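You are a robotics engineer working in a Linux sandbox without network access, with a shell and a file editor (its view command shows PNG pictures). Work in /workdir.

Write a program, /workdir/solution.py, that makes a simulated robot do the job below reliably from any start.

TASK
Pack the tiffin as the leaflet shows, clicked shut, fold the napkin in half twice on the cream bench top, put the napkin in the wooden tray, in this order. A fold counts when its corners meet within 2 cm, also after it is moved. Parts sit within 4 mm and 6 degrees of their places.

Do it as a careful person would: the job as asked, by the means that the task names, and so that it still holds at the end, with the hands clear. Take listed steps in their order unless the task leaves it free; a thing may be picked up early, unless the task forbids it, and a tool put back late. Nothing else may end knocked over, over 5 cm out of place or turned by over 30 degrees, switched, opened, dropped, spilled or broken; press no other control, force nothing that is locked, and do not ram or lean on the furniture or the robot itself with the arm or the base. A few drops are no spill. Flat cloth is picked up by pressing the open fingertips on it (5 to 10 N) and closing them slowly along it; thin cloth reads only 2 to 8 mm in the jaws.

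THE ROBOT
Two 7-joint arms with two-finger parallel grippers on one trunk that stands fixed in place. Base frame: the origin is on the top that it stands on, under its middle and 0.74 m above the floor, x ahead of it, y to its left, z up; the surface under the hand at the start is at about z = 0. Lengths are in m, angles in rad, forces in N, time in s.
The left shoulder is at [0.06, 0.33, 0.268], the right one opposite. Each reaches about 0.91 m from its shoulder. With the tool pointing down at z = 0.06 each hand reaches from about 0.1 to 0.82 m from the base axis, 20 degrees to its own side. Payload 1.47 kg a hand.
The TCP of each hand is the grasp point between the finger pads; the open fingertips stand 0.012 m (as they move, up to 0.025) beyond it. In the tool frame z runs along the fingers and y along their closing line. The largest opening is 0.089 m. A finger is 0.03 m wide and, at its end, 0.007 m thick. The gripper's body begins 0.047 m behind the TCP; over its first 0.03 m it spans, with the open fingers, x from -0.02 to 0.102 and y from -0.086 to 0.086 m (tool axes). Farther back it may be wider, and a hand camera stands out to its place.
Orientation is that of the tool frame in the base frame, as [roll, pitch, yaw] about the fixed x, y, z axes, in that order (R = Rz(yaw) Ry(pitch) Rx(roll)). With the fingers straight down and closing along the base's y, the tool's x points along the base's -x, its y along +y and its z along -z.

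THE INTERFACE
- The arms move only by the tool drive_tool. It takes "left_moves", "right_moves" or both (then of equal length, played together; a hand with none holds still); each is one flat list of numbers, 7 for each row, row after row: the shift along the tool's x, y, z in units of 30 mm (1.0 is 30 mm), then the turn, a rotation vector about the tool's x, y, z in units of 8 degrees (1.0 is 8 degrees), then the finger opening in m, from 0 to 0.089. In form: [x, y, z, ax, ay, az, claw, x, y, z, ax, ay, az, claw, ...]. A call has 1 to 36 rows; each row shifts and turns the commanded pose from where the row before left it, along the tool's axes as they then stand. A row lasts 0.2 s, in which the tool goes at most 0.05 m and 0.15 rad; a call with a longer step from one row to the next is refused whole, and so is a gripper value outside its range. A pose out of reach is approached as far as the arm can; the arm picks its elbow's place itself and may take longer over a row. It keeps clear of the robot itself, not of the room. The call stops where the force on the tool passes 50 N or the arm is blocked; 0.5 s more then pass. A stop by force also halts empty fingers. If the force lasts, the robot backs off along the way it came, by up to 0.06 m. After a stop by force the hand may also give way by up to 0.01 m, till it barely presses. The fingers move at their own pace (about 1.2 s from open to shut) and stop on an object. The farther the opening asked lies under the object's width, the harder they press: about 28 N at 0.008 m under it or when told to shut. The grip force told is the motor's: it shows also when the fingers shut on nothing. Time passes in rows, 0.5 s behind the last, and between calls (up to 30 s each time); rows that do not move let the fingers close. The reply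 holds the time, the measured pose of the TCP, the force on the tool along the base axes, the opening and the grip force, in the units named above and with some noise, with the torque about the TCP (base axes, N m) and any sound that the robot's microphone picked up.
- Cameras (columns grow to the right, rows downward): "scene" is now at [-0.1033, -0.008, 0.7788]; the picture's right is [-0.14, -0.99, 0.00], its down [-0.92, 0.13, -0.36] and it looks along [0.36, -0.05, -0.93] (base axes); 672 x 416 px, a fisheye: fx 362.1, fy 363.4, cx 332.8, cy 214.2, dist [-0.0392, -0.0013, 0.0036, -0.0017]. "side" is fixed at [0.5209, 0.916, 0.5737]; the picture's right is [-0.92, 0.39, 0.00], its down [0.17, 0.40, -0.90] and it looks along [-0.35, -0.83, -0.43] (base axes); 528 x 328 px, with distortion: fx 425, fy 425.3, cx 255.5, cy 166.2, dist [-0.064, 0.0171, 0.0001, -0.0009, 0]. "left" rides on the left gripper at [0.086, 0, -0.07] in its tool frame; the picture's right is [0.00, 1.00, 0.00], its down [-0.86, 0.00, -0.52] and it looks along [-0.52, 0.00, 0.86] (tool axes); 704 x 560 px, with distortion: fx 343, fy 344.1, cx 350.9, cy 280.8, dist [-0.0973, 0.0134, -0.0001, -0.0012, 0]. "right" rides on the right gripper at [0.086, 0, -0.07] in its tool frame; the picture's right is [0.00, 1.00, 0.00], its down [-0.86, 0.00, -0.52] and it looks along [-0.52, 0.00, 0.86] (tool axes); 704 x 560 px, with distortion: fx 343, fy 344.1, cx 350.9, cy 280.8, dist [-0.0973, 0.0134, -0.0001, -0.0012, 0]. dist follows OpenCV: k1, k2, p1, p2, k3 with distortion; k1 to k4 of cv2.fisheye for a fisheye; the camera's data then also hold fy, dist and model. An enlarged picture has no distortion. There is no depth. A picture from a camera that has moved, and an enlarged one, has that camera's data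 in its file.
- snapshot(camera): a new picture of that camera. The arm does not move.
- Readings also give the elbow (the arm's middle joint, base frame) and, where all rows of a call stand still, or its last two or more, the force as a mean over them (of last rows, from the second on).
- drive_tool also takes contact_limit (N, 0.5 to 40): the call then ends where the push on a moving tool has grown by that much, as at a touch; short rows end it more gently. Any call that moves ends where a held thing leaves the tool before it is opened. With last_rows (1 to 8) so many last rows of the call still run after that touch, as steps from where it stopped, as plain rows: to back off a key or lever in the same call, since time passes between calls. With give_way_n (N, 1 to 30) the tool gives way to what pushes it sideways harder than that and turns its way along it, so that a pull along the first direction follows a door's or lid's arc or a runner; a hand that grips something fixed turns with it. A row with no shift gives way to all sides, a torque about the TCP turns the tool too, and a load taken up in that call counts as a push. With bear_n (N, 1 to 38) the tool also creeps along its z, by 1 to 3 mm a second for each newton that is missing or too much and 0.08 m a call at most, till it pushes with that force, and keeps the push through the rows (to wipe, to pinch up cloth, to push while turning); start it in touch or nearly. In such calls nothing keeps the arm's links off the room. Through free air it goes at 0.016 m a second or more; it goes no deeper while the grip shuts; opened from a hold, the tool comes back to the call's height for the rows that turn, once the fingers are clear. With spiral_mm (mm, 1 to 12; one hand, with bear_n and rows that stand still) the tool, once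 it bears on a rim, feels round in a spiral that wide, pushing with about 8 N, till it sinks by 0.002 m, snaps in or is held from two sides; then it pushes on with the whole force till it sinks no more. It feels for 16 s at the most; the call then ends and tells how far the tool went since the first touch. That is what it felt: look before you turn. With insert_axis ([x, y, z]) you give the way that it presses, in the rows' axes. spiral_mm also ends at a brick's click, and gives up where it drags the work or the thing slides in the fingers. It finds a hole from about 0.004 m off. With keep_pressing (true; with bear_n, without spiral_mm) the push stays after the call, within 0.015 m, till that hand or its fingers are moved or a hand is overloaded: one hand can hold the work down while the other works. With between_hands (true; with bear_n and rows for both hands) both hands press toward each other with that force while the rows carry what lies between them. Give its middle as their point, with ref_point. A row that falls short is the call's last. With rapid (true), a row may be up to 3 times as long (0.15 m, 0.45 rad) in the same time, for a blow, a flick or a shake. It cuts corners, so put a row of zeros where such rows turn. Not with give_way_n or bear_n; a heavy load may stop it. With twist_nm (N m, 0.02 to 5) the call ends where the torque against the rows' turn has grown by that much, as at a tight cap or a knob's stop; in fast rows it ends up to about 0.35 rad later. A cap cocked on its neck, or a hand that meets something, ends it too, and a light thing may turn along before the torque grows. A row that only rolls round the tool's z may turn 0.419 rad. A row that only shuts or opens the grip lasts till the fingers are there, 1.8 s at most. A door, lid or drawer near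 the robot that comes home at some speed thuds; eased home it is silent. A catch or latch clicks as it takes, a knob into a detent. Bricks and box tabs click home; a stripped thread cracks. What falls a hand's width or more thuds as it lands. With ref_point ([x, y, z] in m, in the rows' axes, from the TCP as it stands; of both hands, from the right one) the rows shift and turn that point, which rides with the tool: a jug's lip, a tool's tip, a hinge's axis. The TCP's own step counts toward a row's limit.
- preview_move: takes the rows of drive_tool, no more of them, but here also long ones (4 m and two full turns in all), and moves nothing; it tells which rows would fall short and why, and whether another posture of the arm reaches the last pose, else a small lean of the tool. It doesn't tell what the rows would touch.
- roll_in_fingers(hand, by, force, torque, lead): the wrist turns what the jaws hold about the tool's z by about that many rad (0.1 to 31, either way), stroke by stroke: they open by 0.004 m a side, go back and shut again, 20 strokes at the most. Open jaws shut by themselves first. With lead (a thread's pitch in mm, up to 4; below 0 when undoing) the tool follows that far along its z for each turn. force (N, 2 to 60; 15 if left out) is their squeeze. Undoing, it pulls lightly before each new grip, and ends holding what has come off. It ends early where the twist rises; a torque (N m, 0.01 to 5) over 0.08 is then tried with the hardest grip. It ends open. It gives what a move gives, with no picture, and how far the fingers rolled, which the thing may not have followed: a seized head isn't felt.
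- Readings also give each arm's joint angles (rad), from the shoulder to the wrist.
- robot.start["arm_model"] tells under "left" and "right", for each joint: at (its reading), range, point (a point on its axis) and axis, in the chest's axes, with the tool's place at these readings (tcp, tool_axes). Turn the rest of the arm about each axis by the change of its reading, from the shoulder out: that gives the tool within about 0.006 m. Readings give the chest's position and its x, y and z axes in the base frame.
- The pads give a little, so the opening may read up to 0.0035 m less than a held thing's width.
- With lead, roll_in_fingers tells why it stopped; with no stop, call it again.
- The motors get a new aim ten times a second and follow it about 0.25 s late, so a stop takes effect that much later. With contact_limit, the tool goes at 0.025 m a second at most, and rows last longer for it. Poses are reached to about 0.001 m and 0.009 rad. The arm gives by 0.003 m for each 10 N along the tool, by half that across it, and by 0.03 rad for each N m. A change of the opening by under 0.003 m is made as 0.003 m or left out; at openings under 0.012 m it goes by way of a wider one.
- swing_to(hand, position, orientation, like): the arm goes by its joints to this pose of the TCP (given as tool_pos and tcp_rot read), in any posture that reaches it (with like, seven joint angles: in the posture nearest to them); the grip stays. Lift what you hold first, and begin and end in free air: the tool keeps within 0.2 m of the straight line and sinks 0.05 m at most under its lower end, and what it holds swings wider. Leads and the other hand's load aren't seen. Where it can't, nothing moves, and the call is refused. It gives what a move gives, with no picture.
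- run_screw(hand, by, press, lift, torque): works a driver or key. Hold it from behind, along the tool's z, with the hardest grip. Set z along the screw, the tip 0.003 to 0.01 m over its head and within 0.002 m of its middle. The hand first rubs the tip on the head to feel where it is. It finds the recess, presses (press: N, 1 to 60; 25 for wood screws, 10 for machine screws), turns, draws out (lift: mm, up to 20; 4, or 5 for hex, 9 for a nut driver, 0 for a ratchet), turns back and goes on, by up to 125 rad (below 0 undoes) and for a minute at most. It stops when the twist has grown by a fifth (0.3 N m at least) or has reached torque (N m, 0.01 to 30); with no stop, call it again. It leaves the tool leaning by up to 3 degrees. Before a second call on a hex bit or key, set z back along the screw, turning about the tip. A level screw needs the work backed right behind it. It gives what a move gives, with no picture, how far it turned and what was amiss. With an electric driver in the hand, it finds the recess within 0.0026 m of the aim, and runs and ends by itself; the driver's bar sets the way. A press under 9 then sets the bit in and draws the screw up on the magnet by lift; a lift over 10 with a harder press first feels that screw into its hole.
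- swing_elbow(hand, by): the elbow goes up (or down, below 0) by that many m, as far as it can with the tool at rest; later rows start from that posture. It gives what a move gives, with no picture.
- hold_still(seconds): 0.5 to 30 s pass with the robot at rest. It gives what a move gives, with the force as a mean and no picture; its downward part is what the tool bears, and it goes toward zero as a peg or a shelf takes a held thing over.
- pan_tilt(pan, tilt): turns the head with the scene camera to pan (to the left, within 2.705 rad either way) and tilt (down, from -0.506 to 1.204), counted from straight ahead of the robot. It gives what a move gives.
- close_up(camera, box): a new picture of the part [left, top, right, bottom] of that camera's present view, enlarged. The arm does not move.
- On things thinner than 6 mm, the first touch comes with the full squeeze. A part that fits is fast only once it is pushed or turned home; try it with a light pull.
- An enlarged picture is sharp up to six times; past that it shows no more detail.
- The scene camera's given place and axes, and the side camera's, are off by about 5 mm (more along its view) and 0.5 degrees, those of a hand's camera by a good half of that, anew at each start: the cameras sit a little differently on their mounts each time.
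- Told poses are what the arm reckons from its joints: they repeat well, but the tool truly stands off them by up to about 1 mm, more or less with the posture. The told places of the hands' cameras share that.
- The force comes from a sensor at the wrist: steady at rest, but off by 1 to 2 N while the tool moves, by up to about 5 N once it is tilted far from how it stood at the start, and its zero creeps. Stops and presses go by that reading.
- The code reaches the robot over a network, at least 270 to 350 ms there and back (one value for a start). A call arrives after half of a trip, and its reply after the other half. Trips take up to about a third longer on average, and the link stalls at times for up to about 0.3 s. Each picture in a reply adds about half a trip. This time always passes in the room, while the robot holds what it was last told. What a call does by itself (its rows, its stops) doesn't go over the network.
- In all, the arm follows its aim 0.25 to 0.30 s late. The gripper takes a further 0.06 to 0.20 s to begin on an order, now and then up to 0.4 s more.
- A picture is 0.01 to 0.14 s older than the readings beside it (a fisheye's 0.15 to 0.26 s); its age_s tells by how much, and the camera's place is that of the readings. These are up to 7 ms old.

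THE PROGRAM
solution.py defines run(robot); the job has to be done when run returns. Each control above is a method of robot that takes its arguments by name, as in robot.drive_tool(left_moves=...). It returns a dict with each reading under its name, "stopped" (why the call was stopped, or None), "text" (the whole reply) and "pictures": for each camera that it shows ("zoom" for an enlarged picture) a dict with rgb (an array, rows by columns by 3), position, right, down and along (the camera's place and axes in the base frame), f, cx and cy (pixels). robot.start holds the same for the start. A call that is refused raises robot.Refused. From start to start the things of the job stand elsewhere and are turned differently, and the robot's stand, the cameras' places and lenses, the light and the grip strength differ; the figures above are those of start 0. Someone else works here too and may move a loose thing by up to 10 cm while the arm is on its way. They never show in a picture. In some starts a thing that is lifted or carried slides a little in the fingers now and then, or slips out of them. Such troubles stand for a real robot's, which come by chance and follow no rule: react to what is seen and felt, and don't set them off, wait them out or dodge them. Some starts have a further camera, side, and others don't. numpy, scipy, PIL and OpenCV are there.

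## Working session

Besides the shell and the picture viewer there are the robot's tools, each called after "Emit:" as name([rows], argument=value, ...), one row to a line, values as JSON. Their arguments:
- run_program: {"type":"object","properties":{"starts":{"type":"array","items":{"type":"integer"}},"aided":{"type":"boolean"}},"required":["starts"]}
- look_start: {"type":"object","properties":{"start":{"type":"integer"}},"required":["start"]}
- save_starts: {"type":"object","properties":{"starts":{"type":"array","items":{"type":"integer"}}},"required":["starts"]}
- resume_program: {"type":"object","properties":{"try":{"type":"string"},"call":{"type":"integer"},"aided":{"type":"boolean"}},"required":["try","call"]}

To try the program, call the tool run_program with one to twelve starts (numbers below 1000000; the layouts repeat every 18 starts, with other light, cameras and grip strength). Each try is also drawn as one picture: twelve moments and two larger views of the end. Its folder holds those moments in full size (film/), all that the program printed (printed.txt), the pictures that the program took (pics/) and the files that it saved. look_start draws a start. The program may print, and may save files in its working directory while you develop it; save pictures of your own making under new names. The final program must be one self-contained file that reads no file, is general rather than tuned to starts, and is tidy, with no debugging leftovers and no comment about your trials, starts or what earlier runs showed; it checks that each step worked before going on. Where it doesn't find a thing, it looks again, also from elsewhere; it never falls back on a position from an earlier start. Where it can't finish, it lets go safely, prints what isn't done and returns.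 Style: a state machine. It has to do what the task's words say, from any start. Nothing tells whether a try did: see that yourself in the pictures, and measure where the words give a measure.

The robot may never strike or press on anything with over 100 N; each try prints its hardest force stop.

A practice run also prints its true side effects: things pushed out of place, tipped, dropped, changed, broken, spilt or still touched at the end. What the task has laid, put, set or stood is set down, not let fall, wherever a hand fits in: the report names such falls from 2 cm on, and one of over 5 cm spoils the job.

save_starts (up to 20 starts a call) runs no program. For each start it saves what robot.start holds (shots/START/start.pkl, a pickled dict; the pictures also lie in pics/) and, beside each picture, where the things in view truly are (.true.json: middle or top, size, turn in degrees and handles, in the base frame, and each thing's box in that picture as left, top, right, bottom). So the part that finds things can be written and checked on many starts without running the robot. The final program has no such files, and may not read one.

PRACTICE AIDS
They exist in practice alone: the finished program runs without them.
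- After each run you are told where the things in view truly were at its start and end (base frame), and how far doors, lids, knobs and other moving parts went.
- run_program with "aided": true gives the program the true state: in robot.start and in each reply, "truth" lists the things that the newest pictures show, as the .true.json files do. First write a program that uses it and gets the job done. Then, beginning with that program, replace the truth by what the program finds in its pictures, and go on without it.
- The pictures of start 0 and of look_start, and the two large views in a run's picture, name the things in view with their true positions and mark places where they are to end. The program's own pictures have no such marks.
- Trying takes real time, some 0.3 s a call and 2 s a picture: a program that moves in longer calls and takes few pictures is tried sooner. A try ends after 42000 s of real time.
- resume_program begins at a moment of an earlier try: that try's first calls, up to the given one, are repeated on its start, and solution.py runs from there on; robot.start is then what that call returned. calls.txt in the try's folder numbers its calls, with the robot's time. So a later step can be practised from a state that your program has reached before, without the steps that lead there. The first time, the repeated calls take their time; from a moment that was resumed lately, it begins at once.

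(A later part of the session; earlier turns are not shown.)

Emit:
run_program(starts=[0,1,2,3,4,5,6,7,8,11,15,17], aided=true)

```text
start 0: the program ran to its end; ended at 441 s after 169 calls; force stops 0; side effects: none; picture: runs/107_start0/film.png
truly, at the start (base frame, m): tiffin carrier middle [0.337, -0.1, 0.077], turned -47.0 degrees; yellow tin middle [0.459, 0.267, 0.029], turned -85.0 degrees; green tin middle [0.467, 0.115, 0.029], turned -90.0 degrees; red tin middle [0.35, 0.235, 0.029], turned -90.0 degrees; pickle pot middle [0.26, 0.272, 0.022], turned -90.0 degrees; steel cover middle [0.35, 0.115, 0.022], turned -90.0 degrees; tiffin spoon middle [0.209, 0.27, 0.066], turned -90.0 degrees; salt pot middle [0.26, 0.208, 0.027], turned -90.0 degrees; pickle lid middle [0.26, 0.145, 0.016], turned 90.0 degrees; carrying handle middle [0.113, 0.155, 0.007], turned -118.0 degrees; salt lid middle [0.26, 0.077, 0.016], turned 90.0 degrees; napkin middle [0.356, -0.279, 0.014], its own corners [[0.338, -0.331, 0.001], [0.257, -0.278, 0.03], [0.316, -0.133, 0.001], [0.498, -0.3, 0.0]], 40% lying open; cream bench top top [0.332, -0.175, 0.0], turned 90.0 degrees; napkin tray top [0.311, -0.555, 0.005], turned -101.0 degrees; leaflet middle [0.589, -0.278, 0.133], turned -95.0 degrees; yellow chopping board middle [0.352, 0.175, 0.023], turned -90.0 degrees
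truly, at the end (base frame, m): tiffin carrier middle [0.394, 0.422, 0.077], turned -44.0 degrees; yellow tin middle [0.459, 0.267, 0.029], turned -85.0 degrees; green tin middle [0.467, 0.115, 0.029], turned -90.0 degrees; red tin middle [0.35, 0.235, 0.029], turned -90.0 degrees; pickle pot middle [0.26, 0.272, 0.022], turned -90.0 degrees; steel cover middle [0.35, 0.115, 0.022], turned -90.0 degrees; tiffin spoon middle [0.209, 0.27, 0.066], turned -90.0 degrees; salt pot middle [0.26, 0.208, 0.027], turned -90.0 degrees; pickle lid middle [0.26, 0.145, 0.016], turned 90.0 degrees; carrying handle middle [0.113, 0.155, 0.007], turned -118.0 degrees; salt lid middle [0.26, 0.077, 0.016], turned 90.0 degrees; napkin middle [0.31, -0.555, 0.009], its own corners [[0.263, -0.455, 0.006], [0.275, -0.462, 0.01], [0.266, -0.469, 0.009], [0.242, -0.478, 0.007]], 28% lying open; cream bench top top [0.332, -0.175, 0.0], turned 90.0 degrees; napkin tray top [0.311, -0.555, 0.005], turned -101.0 degrees; wooden tray middle [0.311, -0.555, 0.011], turned -101.0 degrees; leaflet middle [0.589, -0.278, 0.133], turned -95.0 degrees
R4 L6: cleared 1 spreads 1 S short[5,-1] along[-6,-5] z2 | sense -1 lean 0.6 w [36, 31] hung x[4,9,-12] y[-2,-20,-16] | quarter x[0,4,-28] y[-2,-15,-30] =41 | [check_quarter: the corners of the second fold do not meet] quarter x[1,4,-27] y[-1,-15,-30] =40 | [check_quarter: the corners of the second fold do not meet] w [21] mid x[1,4,-28] y[0,-14,-28] =40 | quarter x[9,13,-15] y[7,-7,-21] =37 | [check_tray: the corners of the second fold do not meet]

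start 1: the program ran to its end; ended at 391 s after 140 calls; force stops 0; side effects: none; picture: runs/107_start1/film.png
truly, at the start (base frame, m): tiffin carrier middle [0.271, 0.029, 0.077], turned -91.0 degrees; yellow tin middle [0.462, 0.327, 0.029], turned -92.0 degrees; green tin middle [0.457, 0.207, 0.029], turned -92.0 degrees; red tin middle [0.345, 0.332, 0.029], turned -92.0 degrees; pickle pot middle [0.257, 0.372, 0.022], turned -92.0 degrees; steel cover middle [0.336, 0.185, 0.022], turned 90.0 degrees; tiffin spoon middle [0.206, 0.372, 0.066], turned -92.0 degrees; salt pot middle [0.254, 0.308, 0.027], turned -92.0 degrees; pickle lid middle [0.251, 0.245, 0.016], turned 88.0 degrees; carrying handle middle [0.156, 0.197, 0.014], turned 128.0 degrees; salt lid middle [0.249, 0.177, 0.016], turned 88.0 degrees; napkin middle [0.356, -0.18, 0.014], its own corners [[0.338, -0.231, 0.001], [0.256, -0.178, 0.03], [0.315, -0.033, 0.001], [0.505, -0.216, 0.003]], 41% lying open; cream bench top top [0.332, -0.075, 0.0], turned 90.0 degrees; napkin tray top [0.317, -0.454, 0.005], turned -84.0 degrees; leaflet middle [0.603, -0.175, 0.133], turned -87.0 degrees; yellow chopping board middle [0.345, 0.272, 0.023], turned -92.0 degrees
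truly, at the end (base frame, m): tiffin carrier middle [0.38, 0.52, 0.077], turned -91.0 degrees; yellow tin middle [0.462, 0.327, 0.029], turned -92.0 degrees; green tin middle [0.457, 0.207, 0.029], turned -92.0 degrees; red tin middle [0.345, 0.332, 0.029], turned -92.0 degrees; pickle pot middle [0.257, 0.372, 0.022], turned -92.0 degrees; steel cover middle [0.336, 0.185, 0.022], turned 90.0 degrees; tiffin spoon middle [0.206, 0.372, 0.066], turned -92.0 degrees; salt pot middle [0.254, 0.308, 0.027], turned -92.0 degrees; pickle lid middle [0.251, 0.245, 0.016], turned 88.0 degrees; carrying handle middle [0.156, 0.197, 0.014], turned 128.0 degrees; salt lid middle [0.249, 0.177, 0.016], turned 88.0 degrees; napkin middle [0.316, -0.455, 0.009], its own corners [[0.252, -0.373, 0.006], [0.247, -0.378, 0.009], [0.232, -0.395, 0.007], [0.239, -0.396, 0.007]], 27% lying open; cream bench top top [0.332, -0.075, 0.0], turned 90.0 degrees; napkin tray top [0.317, -0.454, 0.005], turned -84.0 degrees; wooden tray middle [0.317, -0.454, 0.011], turned -84.0 degrees; leaflet middle [0.603, -0.175, 0.133], turned -87.0 degrees
U C9: spreads 1 S short[4,5] along[-5,-6] z2 | sense -1 lean 0.9 w [32, 28] hung x[3,9,-11] y[2,9,-5] | quarter x[6,10,-12] y[11,16,2] =26 | quarter x[6,11,-11] y[10,16,2] =26 | w [21] mid x[7,12,-10] y[11,17,2] =26 | quarter x[16,21,-1] y[16,21,7] =30 | [check_tray: the corners of the second fold do not meet]

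start 2: the program ran to its end; ended at 456 s after 172 calls; force stops 0; side effects: none; picture: runs/107_start2/film.png
truly, at the start (base frame, m): tiffin carrier middle [0.328, 0.181, 0.077], turned -31.0 degrees; yellow tin middle [0.467, 0.535, 0.029], turned -90.0 degrees; green tin middle [0.467, 0.415, 0.029], turned -90.0 degrees; red tin middle [0.35, 0.535, 0.029], turned -90.0 degrees; pickle pot middle [0.26, 0.572, 0.022], turned -90.0 degrees; steel cover middle [0.35, 0.415, 0.022], turned -90.0 degrees; tiffin spoon middle [0.209, 0.57, 0.066], turned -90.0 degrees; salt pot middle [0.26, 0.508, 0.027], turned -90.0 degrees; pickle lid middle [0.26, 0.445, 0.016], turned 90.0 degrees; carrying handle middle [0.17, 0.498, 0.015], turned 160.0 degrees; salt lid middle [0.26, 0.377, 0.016], turned 90.0 degrees; napkin middle [0.355, 0.018, 0.015], its own corners [[0.338, -0.031, 0.001], [0.257, 0.022, 0.03], [0.317, 0.166, 0.009], [0.483, -0.006, 0.001]], 41% lying open; cream bench top top [0.332, 0.125, 0.0], turned 90.0 degrees; napkin tray top [0.319, -0.227, 0.005], turned -88.0 degrees; leaflet middle [0.598, 0.008, 0.133], turned -87.0 degrees; red tape gun middle [0.241, 0.939, 0.029], turned 10.0 degrees
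truly, at the end (base frame, m): tiffin carrier middle [0.401, 0.71, 0.077], turned -29.0 degrees; yellow tin middle [0.467, 0.535, 0.029], turned -90.0 degrees; green tin middle [0.467, 0.415, 0.029], turned -90.0 degrees; red tin middle [0.35, 0.535, 0.029], turned -90.0 degrees; pickle pot middle [0.26, 0.572, 0.022], turned -90.0 degrees; steel cover middle [0.35, 0.415, 0.022], turned -90.0 degrees; tiffin spoon middle [0.209, 0.57, 0.066], turned -90.0 degrees; salt pot middle [0.26, 0.508, 0.027], turned -90.0 degrees; pickle lid middle [0.26, 0.445, 0.016], turned 90.0 degrees; carrying handle middle [0.17, 0.498, 0.015], turned 160.0 degrees; salt lid middle [0.26, 0.377, 0.016], turned 90.0 degrees; napkin middle [0.322, -0.227, 0.01], its own corners [[0.265, -0.138, 0.007], [0.259, -0.15, 0.007], [0.241, -0.165, 0.008], [0.242, -0.169, 0.006]], 27% lying open; cream bench top top [0.332, 0.125, 0.0], turned 90.0 degrees; napkin tray top [0.319, -0.227, 0.005], turned -88.0 degrees; wooden tray middle [0.319, -0.227, 0.011], turned -88.0 degrees; leaflet middle [0.598, 0.008, 0.133], turned -87.0 degrees
U L6: cleared 1 spreads 1 S short[4,6] along[-4,-6] z8 | sense -1 lean 0.6 w [32, 32] hung x[1,15,-7] y[2,5,3] | quarter x[-3,8,-35] y[3,6,-3] =44 | quarter x[0,12,-32] y[12,17,8] =44 | w [16] mid x[6,18,-26] y[15,19,10] =44 | quarter x[15,27,-4] y[18,24,1] =39 | [check_tray: the corners of the second fold do not meet]

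start 3: the program ran to its end; ended at 460 s after 166 calls; force stops 0; side effects: none; picture: runs/107_start3/film.png
truly, at the start (base frame, m): tiffin carrier middle [0.334, 0.198, 0.077], turned -71.0 degrees; yellow tin middle [0.467, 0.535, 0.029], turned -90.0 degrees; green tin middle [0.467, 0.415, 0.029], turned -90.0 degrees; red tin middle [0.35, 0.535, 0.029], turned -90.0 degrees; pickle pot middle [0.26, 0.572, 0.022], turned -90.0 degrees; steel cover middle [0.35, 0.415, 0.022], turned -90.0 degrees; tiffin spoon middle [0.209, 0.57, 0.066], turned -90.0 degrees; salt pot middle [0.26, 0.508, 0.027], turned -90.0 degrees; pickle lid middle [0.26, 0.445, 0.016], turned 90.0 degrees; carrying handle middle [0.138, 0.514, 0.007], turned -94.0 degrees; salt lid middle [0.26, 0.377, 0.016], turned 90.0 degrees; napkin middle [0.355, 0.02, 0.015], its own corners [[0.338, -0.031, 0.001], [0.256, 0.022, 0.03], [0.313, 0.161, 0.019], [0.499, -0.002, 0.0]], 39% lying open; cream bench top top [0.332, 0.125, 0.0], turned 90.0 degrees; napkin tray top [0.329, -0.225, 0.005], turned -90.0 degrees; leaflet middle [0.591, 0.012, 0.133], turned -92.0 degrees; red tape gun middle [0.241, 0.939, 0.029], turned 10.0 degrees
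truly, at the end (base frame, m): tiffin carrier middle [0.384, 0.714, 0.077], turned -73.0 degrees; yellow tin middle [0.467, 0.535, 0.029], turned -90.0 degrees; green tin middle [0.467, 0.415, 0.029], turned -90.0 degrees; red tin middle [0.35, 0.535, 0.029], turned -90.0 degrees; pickle pot middle [0.26, 0.572, 0.022], turned -90.0 degrees; steel cover middle [0.35, 0.415, 0.022], turned -90.0 degrees; tiffin spoon middle [0.209, 0.57, 0.066], turned -90.0 degrees; salt pot middle [0.26, 0.508, 0.027], turned -90.0 degrees; pickle lid middle [0.26, 0.445, 0.016], turned 90.0 degrees; carrying handle middle [0.138, 0.514, 0.007], turned -94.0 degrees; salt lid middle [0.26, 0.377, 0.016], turned 90.0 degrees; napkin middle [0.307, -0.227, 0.01], its own corners [[0.375, -0.141, 0.006], [0.37, -0.128, 0.008], [0.274, -0.166, 0.006], [0.255, -0.174, 0.02]], 24% lying open; cream bench top top [0.332, 0.125, 0.0], turned 90.0 degrees; napkin tray top [0.329, -0.225, 0.005], turned -90.0 degrees; wooden tray middle [0.329, -0.225, 0.011], turned -90.0 degrees; leaflet middle [0.59, 0.012, 0.133], turned -92.0 degrees
R4 C6: cleared 0 spreads 1 S short[-130,-100] along[-6,7] z22 | [check_strip: the corners of the first fold do not meet] sense None lean 0.45 w [31, 31] hung x[40,52,41] y[-118,-122,-25] | quarter x[-3,6,-2] y[-130,-135,-39] =136 | quarter x[3,14,3] y[-135,-138,-50] =140 | [check_quarter: the corners of the second fold do not meet] w [31] mid x[5,16,4] y[-133,-136,-47] =138 | quarter x[6,20,4] y[-124,-122,-20] =125 |

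start 4: the program ran to its end; ended at 454 s after 166 calls; force stops 0; side effects: none; picture: runs/107_start4/film.png
truly, at the start (base frame, m): tiffin carrier middle [0.328, 0.012, 0.077], turned 55.0 degrees; yellow tin middle [0.467, 0.335, 0.029], turned -90.0 degrees; green tin middle [0.467, 0.215, 0.029], turned -90.0 degrees; red tin middle [0.35, 0.335, 0.029], turned -90.0 degrees; pickle pot middle [0.26, 0.372, 0.022], turned -90.0 degrees; steel cover middle [0.35, 0.215, 0.022], turned -90.0 degrees; tiffin spoon middle [0.209, 0.37, 0.066], turned -90.0 degrees; salt pot middle [0.26, 0.308, 0.027], turned -90.0 degrees; pickle lid middle [0.26, 0.245, 0.016], turned 90.0 degrees; carrying handle middle [0.113, 0.197, 0.007], turned -28.0 degrees; salt lid middle [0.26, 0.177, 0.016], turned 90.0 degrees; napkin middle [0.356, -0.179, 0.015], its own corners [[0.338, -0.231, 0.001], [0.256, -0.178, 0.03], [0.315, -0.034, 0.006], [0.496, -0.2, 0.0]], 40% lying open; cream bench top top [0.332, -0.075, 0.0], turned 90.0 degrees; napkin tray top [0.312, -0.454, 0.005], turned -92.0 degrees; leaflet middle [0.592, -0.15, 0.133], turned -95.0 degrees; yellow chopping board middle [0.352, 0.275, 0.023], turned -90.0 degrees
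truly, at the end (base frame, m): tiffin carrier middle [0.422, 0.538, 0.077], turned 71.0 degrees; yellow tin middle [0.467, 0.335, 0.029], turned -90.0 degrees; green tin middle [0.467, 0.215, 0.029], turned -90.0 degrees; red tin middle [0.35, 0.335, 0.029], turned -90.0 degrees; pickle pot middle [0.26, 0.372, 0.022], turned -90.0 degrees; steel cover middle [0.35, 0.215, 0.022], turned -90.0 degrees; tiffin spoon middle [0.209, 0.37, 0.066], turned -90.0 degrees; salt pot middle [0.26, 0.308, 0.027], turned -90.0 degrees; pickle lid middle [0.26, 0.245, 0.016], turned 90.0 degrees; carrying handle middle [0.113, 0.197, 0.007], turned -28.0 degrees; salt lid middle [0.26, 0.177, 0.016], turned 90.0 degrees; napkin middle [0.309, -0.462, 0.007], its own corners [[0.244, -0.372, 0.008], [0.244, -0.395, 0.008], [0.241, -0.396, 0.009], [0.237, -0.379, 0.007]], 28% lying open; cream bench top top [0.332, -0.075, 0.0], turned 90.0 degrees; napkin tray top [0.312, -0.454, 0.005], turned -92.0 degrees; wooden tray middle [0.312, -0.454, 0.011], turned -92.0 degrees
R4 L9: cleared 1 spreads 1 S short[5,3] along[-3,-5] z1 | sense -1 lean 0.9 w [32, 32] hung x[-3,16,-2] y[-7,-6,-15] | quarter x[-3,15,-6] y[0,1,-12] =25 | quarter x[-2,15,-6] y[0,1,-12] =24 | [check_quarter: the corners of the second fold do not meet] w [32] mid x[0,19,-1] y[1,0,-13] =24 | quarter x[1,24,17] y[3,2,-5] =24 | [check_tray: the corners of the second fold do not meet]

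start 5: the program ran to its end; ended at 458 s after 162 calls; force stops 0; side effects: none; picture: runs/107_start5/film.png
truly, at the start (base frame, m): tiffin carrier middle [0.271, 0.188, 0.077], turned -104.0 degrees; yellow tin middle [0.459, 0.515, 0.029], turned -94.0 degrees; green tin middle [0.451, 0.395, 0.029], turned -94.0 degrees; red tin middle [0.343, 0.523, 0.029], turned -94.0 degrees; pickle pot middle [0.255, 0.566, 0.022], turned -94.0 degrees; steel cover middle [0.334, 0.403, 0.022], turned -94.0 degrees; tiffin spoon middle [0.204, 0.568, 0.066], turned -94.0 degrees; salt pot middle [0.251, 0.502, 0.027], turned -94.0 degrees; pickle lid middle [0.246, 0.44, 0.016], turned 86.0 degrees; carrying handle middle [0.153, 0.507, 0.014], turned 143.0 degrees; salt lid middle [0.242, 0.372, 0.016], turned 86.0 degrees; napkin middle [0.356, 0.021, 0.014], its own corners [[0.338, -0.031, 0.001], [0.256, 0.022, 0.03], [0.314, 0.165, 0.01], [0.506, -0.016, 0.003]], 42% lying open; cream bench top top [0.332, 0.125, 0.0], turned 90.0 degrees; napkin tray top [0.326, -0.224, 0.005], turned -88.0 degrees; leaflet middle [0.615, 0.078, 0.133], turned -91.0 degrees; red tape gun middle [0.241, 0.939, 0.029], turned 10.0 degrees
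truly, at the end (base frame, m): tiffin carrier middle [0.376, 0.711, 0.077], turned -104.0 degrees; yellow tin middle [0.459, 0.515, 0.029], turned -94.0 degrees; green tin middle [0.451, 0.395, 0.029], turned -94.0 degrees; red tin middle [0.343, 0.523, 0.029], turned -94.0 degrees; pickle pot middle [0.255, 0.566, 0.022], turned -94.0 degrees; steel cover middle [0.334, 0.403, 0.022], turned -94.0 degrees; tiffin spoon middle [0.204, 0.568, 0.066], turned -94.0 degrees; salt pot middle [0.251, 0.502, 0.027], turned -94.0 degrees; pickle lid middle [0.246, 0.44, 0.016], turned 86.0 degrees; carrying handle middle [0.153, 0.507, 0.014], turned 143.0 degrees; salt lid middle [0.242, 0.372, 0.016], turned 86.0 degrees; napkin middle [0.324, -0.222, 0.009], its own corners [[0.264, -0.139, 0.006], [0.26, -0.139, 0.007], [0.25, -0.155, 0.009], [0.249, -0.16, 0.007]], 26% lying open; cream bench top top [0.332, 0.125, 0.0], turned 90.0 degrees; napkin tray top [0.326, -0.224, 0.005], turned -88.0 degrees; wooden tray middle [0.326, -0.224, 0.011], turned -88.0 degrees
U L9: spreads 1 S short[4,6] along[-5,-7] z2 | sense -1 lean 0.6 w [32, 32] hung x[3,6,-10] y[-6,-1,-7] | quarter x[1,2,-21] y[1,6,-8] =26 | quarter x[1,1,-21] y[2,7,-7] =26 | w [20] mid x[5,5,-18] y[2,7,-7] =27 | quarter x[16,16,-5] y[10,14,-1] =26 | [check_tray: the corners of the second fold do not meet]

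start 6: the program ran to its end; ended at 470 s after 177 calls; force stops 0; side effects: none; picture: runs/107_start6/film.png
truly, at the start (base frame, m): tiffin carrier middle [0.325, -0.078, 0.077], turned 115.0 degrees; yellow tin middle [0.459, 0.233, 0.029], turned -90.0 degrees; green tin middle [0.458, 0.113, 0.029], turned -90.0 degrees; red tin middle [0.342, 0.266, 0.029], turned 176.0 degrees; pickle pot middle [0.252, 0.271, 0.022], turned -90.0 degrees; steel cover middle [0.341, 0.114, 0.022], turned -90.0 degrees; tiffin spoon middle [0.201, 0.27, 0.066], turned -90.0 degrees; salt pot middle [0.224, 0.213, 0.027], turned 171.0 degrees; pickle lid middle [0.252, 0.144, 0.016], turned 90.0 degrees; carrying handle middle [0.146, 0.168, 0.007], turned 102.0 degrees; salt lid middle [0.251, 0.076, 0.016], turned 90.0 degrees; napkin middle [0.355, -0.281, 0.014], its own corners [[0.338, -0.331, 0.001], [0.257, -0.277, 0.03], [0.315, -0.147, 0.022], [0.478, -0.305, 0.001]], 39% lying open; cream bench top top [0.332, -0.175, 0.0], turned 90.0 degrees; napkin tray top [0.26, -0.611, 0.005], turned -93.0 degrees; yellow chopping board middle [0.344, 0.174, 0.023], turned -90.0 degrees; leaflet middle [0.577, -0.263, 0.133], turned -92.0 degrees
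truly, at the end (base frame, m): tiffin carrier middle [0.415, 0.44, 0.077], turned 115.0 degrees; yellow tin middle [0.459, 0.233, 0.029], turned -90.0 degrees; green tin middle [0.458, 0.113, 0.029], turned -90.0 degrees; red tin middle [0.342, 0.266, 0.029], turned 176.0 degrees; pickle pot middle [0.252, 0.271, 0.022], turned -90.0 degrees; steel cover middle [0.341, 0.114, 0.022], turned -90.0 degrees; tiffin spoon middle [0.201, 0.27, 0.066], turned -90.0 degrees; salt pot middle [0.224, 0.213, 0.027], turned 171.0 degrees; pickle lid middle [0.252, 0.144, 0.016], turned 90.0 degrees; carrying handle middle [0.146, 0.168, 0.007], turned 102.0 degrees; salt lid middle [0.251, 0.076, 0.016], turned 90.0 degrees; napkin middle [0.267, -0.608, 0.01], its own corners [[0.23, -0.504, 0.006], [0.214, -0.527, 0.007], [0.201, -0.533, 0.01], [0.197, -0.54, 0.011]], 28% lying open; cream bench top top [0.332, -0.175, 0.0], turned 90.0 degrees; napkin tray top [0.26, -0.611, 0.005], turned -93.0 degrees; wooden tray middle [0.26, -0.611, 0.011], turned -93.0 degrees
U C6: cleared 1 spreads 1 S short[3,3] along[-7,-8] z2 | sense -1 lean 0.6 w [87, 28] hung x[-1,35,4] y[6,20,13] | quarter x[-1,24,-18] y[6,16,11] =42 | [check_quarter: the corners of the second fold do not meet] quarter x[-1,24,-17] y[6,16,9] =42 | [check_quarter: the corners of the second fold do not meet] w [19] mid x[5,29,-12] y[7,17,10] =42 | quarter x[8,33,-8] y[12,24,-3] =49 | [check_tray: the corners of the second fold do not meet]

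start 7: the program ran to its end; ended at 464 s after 167 calls; force stops 0; side effects: none; picture: runs/107_start7/film.png
truly, at the start (base frame, m): tiffin carrier middle [0.37, 0.217, 0.077], turned 174.0 degrees; yellow tin middle [0.467, 0.535, 0.029], turned -90.0 degrees; green tin middle [0.466, 0.392, 0.029], turned 170.0 degrees; red tin middle [0.35, 0.535, 0.029], turned -90.0 degrees; pickle pot middle [0.26, 0.572, 0.022], turned -90.0 degrees; steel cover middle [0.35, 0.415, 0.022], turned -90.0 degrees; tiffin spoon middle [0.209, 0.57, 0.066], turned -90.0 degrees; salt pot middle [0.26, 0.508, 0.027], turned -90.0 degrees; pickle lid middle [0.26, 0.445, 0.016], turned 90.0 degrees; carrying handle middle [0.105, 0.463, 0.007], turned -61.0 degrees; salt lid middle [0.236, 0.345, 0.014], turned 68.0 degrees; napkin middle [0.356, 0.02, 0.014], its own corners [[0.338, -0.031, 0.001], [0.256, 0.022, 0.03], [0.316, 0.167, 0.002], [0.502, -0.007, 0.0]], 41% lying open; cream bench top top [0.332, 0.125, 0.0], turned 90.0 degrees; napkin tray top [0.332, -0.26, 0.005], turned -90.0 degrees; leaflet middle [0.598, 0.063, 0.133], turned -93.0 degrees; red tape gun middle [0.241, 0.939, 0.029], turned 10.0 degrees
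truly, at the end (base frame, m): tiffin carrier middle [0.397, 0.757, 0.077], turned 171.0 degrees; yellow tin middle [0.467, 0.535, 0.029], turned -90.0 degrees; green tin middle [0.466, 0.392, 0.029], turned 170.0 degrees; red tin middle [0.35, 0.535, 0.029], turned -90.0 degrees; pickle pot middle [0.26, 0.572, 0.022], turned -90.0 degrees; steel cover middle [0.35, 0.415, 0.022], turned -90.0 degrees; tiffin spoon middle [0.209, 0.57, 0.066], turned -90.0 degrees; salt pot middle [0.26, 0.508, 0.027], turned -90.0 degrees; pickle lid middle [0.26, 0.445, 0.016], turned 90.0 degrees; carrying handle middle [0.105, 0.463, 0.007], turned -61.0 degrees; salt lid middle [0.236, 0.345, 0.014], turned 68.0 degrees; napkin middle [0.333, -0.262, 0.009], its own corners [[0.272, -0.179, 0.006], [0.268, -0.179, 0.007], [0.259, -0.189, 0.009], [0.263, -0.192, 0.006]], 26% lying open; cream bench top top [0.332, 0.125, 0.0], turned 90.0 degrees; napkin tray top [0.332, -0.26, 0.005], turned -90.0 degrees; wooden tray middle [0.332, -0.26, 0.011], turned -90.0 degrees
R4 L6: cleared 1 spreads 1 S short[5,2] along[-2,-5] z2 | sense -1 lean 0.6 w [27, 27] hung x[2,1,-4] y[-2,-2,2] | quarter x[0,-4,-19] y[2,8,0] =19 | quarter x[0,-4,-19] y[2,8,0] =19 | w [15] mid x[1,-1,-16] y[3,8,0] =17 | quarter x[11,11,-3] y[8,12,4] =17 |

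start 8: the program ran to its end; ended at 427 s after 147 calls; force stops 0; side effects: none; picture: runs/107_start8/film.png
truly, at the start (base frame, m): tiffin carrier middle [0.311, 0.247, 0.077], turned 177.0 degrees; yellow tin middle [0.456, 0.579, 0.029], turned -6.0 degrees; green tin middle [0.466, 0.393, 0.029], turned -22.0 degrees; red tin middle [0.337, 0.558, 0.029], turned -2.0 degrees; pickle pot middle [0.25, 0.57, 0.022], turned -88.0 degrees; steel cover middle [0.346, 0.416, 0.022], turned -88.0 degrees; tiffin spoon middle [0.199, 0.566, 0.066], turned -88.0 degrees; salt pot middle [0.253, 0.506, 0.027], turned -88.0 degrees; pickle lid middle [0.255, 0.443, 0.016], turned 92.0 degrees; carrying handle middle [0.112, 0.441, 0.007], turned -34.0 degrees; salt lid middle [0.257, 0.375, 0.016], turned 92.0 degrees; napkin middle [0.355, 0.021, 0.014], its own corners [[0.338, -0.031, 0.001], [0.256, 0.022, 0.03], [0.315, 0.167, 0.001], [0.493, 0.004, 0.0]], 40% lying open; cream bench top top [0.332, 0.125, 0.0], turned 90.0 degrees; napkin tray top [0.315, -0.224, 0.005], turned -90.0 degrees; leaflet middle [0.579, 0.043, 0.133], turned -85.0 degrees; red tape gun middle [0.241, 0.939, 0.029], turned 10.0 degrees
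truly, at the end (base frame, m): tiffin carrier middle [0.394, 0.754, 0.077], turned 177.0 degrees; yellow tin middle [0.456, 0.579, 0.029], turned -6.0 degrees; green tin middle [0.466, 0.393, 0.029], turned -22.0 degrees; red tin middle [0.337, 0.558, 0.029], turned -2.0 degrees; pickle pot middle [0.25, 0.57, 0.022], turned -88.0 degrees; steel cover middle [0.346, 0.416, 0.022], turned -88.0 degrees; tiffin spoon middle [0.199, 0.566, 0.066], turned -88.0 degrees; salt pot middle [0.253, 0.506, 0.027], turned -88.0 degrees; pickle lid middle [0.255, 0.443, 0.016], turned 92.0 degrees; carrying handle middle [0.112, 0.441, 0.007], turned -34.0 degrees; salt lid middle [0.257, 0.375, 0.016], turned 92.0 degrees; napkin middle [0.312, -0.228, 0.009], its own corners [[0.242, -0.147, 0.008], [0.251, -0.151, 0.007], [0.232, -0.166, 0.008], [0.226, -0.174, 0.006]], 27% lying open; cream bench top top [0.332, 0.125, 0.0], turned 90.0 degrees; napkin tray top [0.315, -0.224, 0.005], turned -90.0 degrees; wooden tray middle [0.315, -0.224, 0.011], turned -90.0 degrees; leaflet middle [0.579, 0.043, 0.133], turned -85.0 degrees
U L6: cleared 1 spreads 1 S short[8,5] along[-3,-6] z1 | sense -1 lean 0.45 w [27, 31] hung x[3,11,-11] y[13,5,-10] | quarter x[2,6,-34] y[14,5,3] =40 | quarter x[2,6,-34] y[14,4,2] =40 | w [20] mid x[3,8,-32] y[14,5,1] =40 | quarter x[14,19,-8] y[20,11,-6] =34 | [check_tray: the corners of the second fold do not meet]

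start 11: the program ran to its end; ended at 416 s after 156 calls; force stops 0; side effects: none; picture: runs/107_start11/film.png
truly, at the start (base frame, m): tiffin carrier middle [0.324, 0.013, 0.077], turned -7.0 degrees; yellow tin middle [0.467, 0.335, 0.029], turned -90.0 degrees; green tin middle [0.467, 0.215, 0.029], turned -90.0 degrees; red tin middle [0.35, 0.335, 0.029], turned -90.0 degrees; pickle pot middle [0.268, 0.374, 0.022], turned -116.0 degrees; steel cover middle [0.35, 0.215, 0.022], turned -90.0 degrees; tiffin spoon middle [0.209, 0.37, 0.066], turned -90.0 degrees; salt pot middle [0.26, 0.308, 0.027], turned -90.0 degrees; pickle lid middle [0.26, 0.245, 0.016], turned 90.0 degrees; carrying handle middle [0.147, 0.217, 0.013], turned 21.0 degrees; salt lid middle [0.26, 0.177, 0.016], turned 90.0 degrees; napkin middle [0.357, -0.18, 0.014], its own corners [[0.338, -0.231, 0.001], [0.256, -0.178, 0.03], [0.318, -0.038, 0.02], [0.507, -0.217, 0.003]], 42% lying open; cream bench top top [0.332, -0.075, 0.0], turned 90.0 degrees; napkin tray top [0.307, -0.456, 0.005], turned -82.0 degrees; leaflet middle [0.602, -0.094, 0.133], turned -87.0 degrees; yellow chopping board middle [0.352, 0.275, 0.023], turned -90.0 degrees
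truly, at the end (base frame, m): tiffin carrier middle [0.407, 0.516, 0.077], turned -14.0 degrees; yellow tin middle [0.467, 0.335, 0.029], turned -90.0 degrees; green tin middle [0.467, 0.215, 0.029], turned -90.0 degrees; red tin middle [0.35, 0.335, 0.029], turned -90.0 degrees; pickle pot middle [0.268, 0.374, 0.022], turned -116.0 degrees; steel cover middle [0.35, 0.215, 0.022], turned -90.0 degrees; tiffin spoon middle [0.209, 0.37, 0.066], turned -90.0 degrees; salt pot middle [0.26, 0.308, 0.027], turned -90.0 degrees; pickle lid middle [0.26, 0.245, 0.016], turned 90.0 degrees; carrying handle middle [0.147, 0.217, 0.013], turned 21.0 degrees; salt lid middle [0.26, 0.177, 0.016], turned 90.0 degrees; napkin middle [0.329, -0.449, 0.011], its own corners [[0.305, -0.348, 0.017], [0.276, -0.361, 0.007], [0.268, -0.367, 0.007], [0.271, -0.37, 0.006]], 27% lying open; cream bench top top [0.332, -0.075, 0.0], turned 90.0 degrees; napkin tray top [0.307, -0.456, 0.005], turned -82.0 degrees; wooden tray middle [0.307, -0.456, 0.011], turned -82.0 degrees
U L9: spreads 1 S short[5,6] along[-5,-8] z1 | sense -1 lean 0.9 w [27, 27] hung x[-7,23,-3] y[2,22,13] | quarter x[-7,18,-19] y[5,29,5] =44 | quarter x[-7,17,-20] y[4,28,6] =43 | w [17] mid x[-6,18,-19] y[4,29,5] =44 | quarter x[8,27,-2] y[6,32,4] =43 | [check_tray: the corners of the second fold do not meet]

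start 15: the program ran to its end; ended at 420 s after 152 calls; force stops 0; side effects: none; picture: runs/107_start15/film.png
truly, at the start (base frame, m): tiffin carrier middle [0.364, 0.229, 0.077], turned 69.0 degrees; yellow tin middle [0.467, 0.535, 0.029], turned -90.0 degrees; green tin middle [0.467, 0.415, 0.029], turned -90.0 degrees; red tin middle [0.35, 0.535, 0.029], turned -90.0 degrees; pickle pot middle [0.26, 0.572, 0.022], turned -90.0 degrees; steel cover middle [0.35, 0.415, 0.022], turned -90.0 degrees; tiffin spoon middle [0.209, 0.57, 0.066], turned -90.0 degrees; salt pot middle [0.26, 0.508, 0.027], turned -90.0 degrees; pickle lid middle [0.247, 0.419, 0.016], turned 20.0 degrees; carrying handle middle [0.141, 0.475, 0.007], turned 103.0 degrees; salt lid middle [0.224, 0.358, 0.016], turned 88.0 degrees; napkin middle [0.356, 0.02, 0.014], its own corners [[0.338, -0.031, 0.001], [0.256, 0.02, 0.026], [0.322, 0.168, 0.001], [0.48, -0.002, 0.001]], 40% lying open; cream bench top top [0.332, 0.125, 0.0], turned 90.0 degrees; napkin tray top [0.313, -0.199, 0.005], turned -80.0 degrees; leaflet middle [0.58, 0.026, 0.133], turned -91.0 degrees; red tape gun middle [0.241, 0.939, 0.029], turned 10.0 degrees
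truly, at the end (base frame, m): tiffin carrier middle [0.426, 0.735, 0.077], turned 69.0 degrees; yellow tin middle [0.467, 0.535, 0.029], turned -90.0 degrees; green tin middle [0.467, 0.415, 0.029], turned -90.0 degrees; red tin middle [0.35, 0.535, 0.029], turned -90.0 degrees; pickle pot middle [0.26, 0.572, 0.022], turned -90.0 degrees; steel cover middle [0.35, 0.415, 0.022], turned -90.0 degrees; tiffin spoon middle [0.209, 0.57, 0.066], turned -90.0 degrees; salt pot middle [0.26, 0.508, 0.027], turned -90.0 degrees; pickle lid middle [0.247, 0.419, 0.016], turned 20.0 degrees; carrying handle middle [0.141, 0.475, 0.007], turned 103.0 degrees; salt lid middle [0.224, 0.358, 0.016], turned 88.0 degrees; napkin middle [0.313, -0.195, 0.009], its own corners [[0.253, -0.106, 0.007], [0.239, -0.122, 0.006], [0.219, -0.149, 0.006], [0.229, -0.148, 0.006]], 28% lying open; cream bench top top [0.332, 0.125, 0.0], turned 90.0 degrees; napkin tray top [0.313, -0.199, 0.005], turned -80.0 degrees; wooden tray middle [0.313, -0.199, 0.011], turned -80.0 degrees; leaflet middle [0.58, 0.026, 0.133], turned -91.0 degrees
U C9: cleared 1 spreads 1 S short[7,7] along[-6,-8] z5 | sense -1 lean 0.6 w [28, 28] hung x[7,20,-8] y[3,14,7] | quarter x[10,24,-14] y[16,33,4] =47 | [check_quarter: the corners of the second fold do not meet] quarter x[11,25,-14] y[16,32,4] =48 | [check_quarter: the corners of the second fold do not meet] w [16] mid x[15,29,-9] y[17,33,6] =47 | quarter x[25,40,0] y[22,38,10] =55 | [check_tray: the corners of the second fold do not meet]

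start 17: the program ran to its end; ended at 476 s after 174 calls; force stops 0; side effects: none; picture: runs/107_start17/film.png
truly, at the start (base frame, m): tiffin carrier middle [0.309, 0.25, 0.077], turned -102.0 degrees; yellow tin middle [0.417, 0.585, 0.029], turned -90.0 degrees; green tin middle [0.417, 0.465, 0.029], turned -90.0 degrees; red tin middle [0.307, 0.613, 0.029], turned 103.0 degrees; pickle pot middle [0.21, 0.622, 0.022], turned -90.0 degrees; steel cover middle [0.307, 0.505, 0.022], turned -91.0 degrees; tiffin spoon middle [0.159, 0.62, 0.066], turned -90.0 degrees; salt pot middle [0.206, 0.509, 0.027], turned -4.0 degrees; pickle lid middle [0.295, 0.403, 0.016], turned 152.0 degrees; carrying handle middle [0.098, 0.454, 0.012], turned -44.0 degrees; salt lid middle [0.21, 0.427, 0.016], turned 90.0 degrees; napkin middle [0.306, 0.07, 0.015], its own corners [[0.288, 0.019, 0.001], [0.206, 0.072, 0.03], [0.262, 0.203, 0.031], [0.458, 0.036, 0.003]], 39% lying open; cream bench top top [0.282, 0.175, 0.0], turned 90.0 degrees; napkin tray top [0.264, -0.183, 0.005], turned -85.0 degrees; leaflet middle [0.555, 0.062, 0.133], turned -91.0 degrees; wooden tray middle [0.264, -0.183, 0.011], turned -85.0 degrees
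truly, at the end (base frame, m): tiffin carrier middle [0.38, 0.78, 0.077], turned -101.0 degrees; yellow tin middle [0.417, 0.585, 0.029], turned -90.0 degrees; green tin middle [0.417, 0.465, 0.029], turned -90.0 degrees; red tin middle [0.307, 0.613, 0.029], turned 103.0 degrees; pickle pot middle [0.21, 0.622, 0.022], turned -90.0 degrees; steel cover middle [0.307, 0.505, 0.022], turned -91.0 degrees; tiffin spoon middle [0.159, 0.62, 0.066], turned -90.0 degrees; salt pot middle [0.206, 0.509, 0.027], turned -4.0 degrees; pickle lid middle [0.295, 0.403, 0.016], turned 152.0 degrees; carrying handle middle [0.098, 0.454, 0.012], turned -44.0 degrees; salt lid middle [0.21, 0.427, 0.016], turned 90.0 degrees; napkin middle [0.272, -0.188, 0.009], its own corners [[0.196, -0.107, 0.008], [0.213, -0.115, 0.008], [0.202, -0.121, 0.008], [0.189, -0.12, 0.006]], 28% lying open; cream bench top top [0.282, 0.175, 0.0], turned 90.0 degrees; napkin tray top [0.264, -0.183, 0.005], turned -85.0 degrees; wooden tray middle [0.264, -0.183, 0.011], turned -85.0 degrees; leaflet middle [0.555, 0.062, 0.133], turned -91.0 degrees
U C6: [survey: the board is not to be seen] spreads 1 S short[4,6] along[-6,-7] z2 | sense -1 lean 0.6 w [77, 32] hung x[4,4,-6] y[9,-4,-6] | quarter x[2,3,-21] y[10,-10,-20] =38 | quarter x[2,4,-20] y[9,-10,-20] =37 | w [36] mid x[2,3,-21] y[9,-11,-20] =38 | quarter x[6,14,1] y[11,-6,-13] =25 | [check_tray: the corners of the second fold do not meet]
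```

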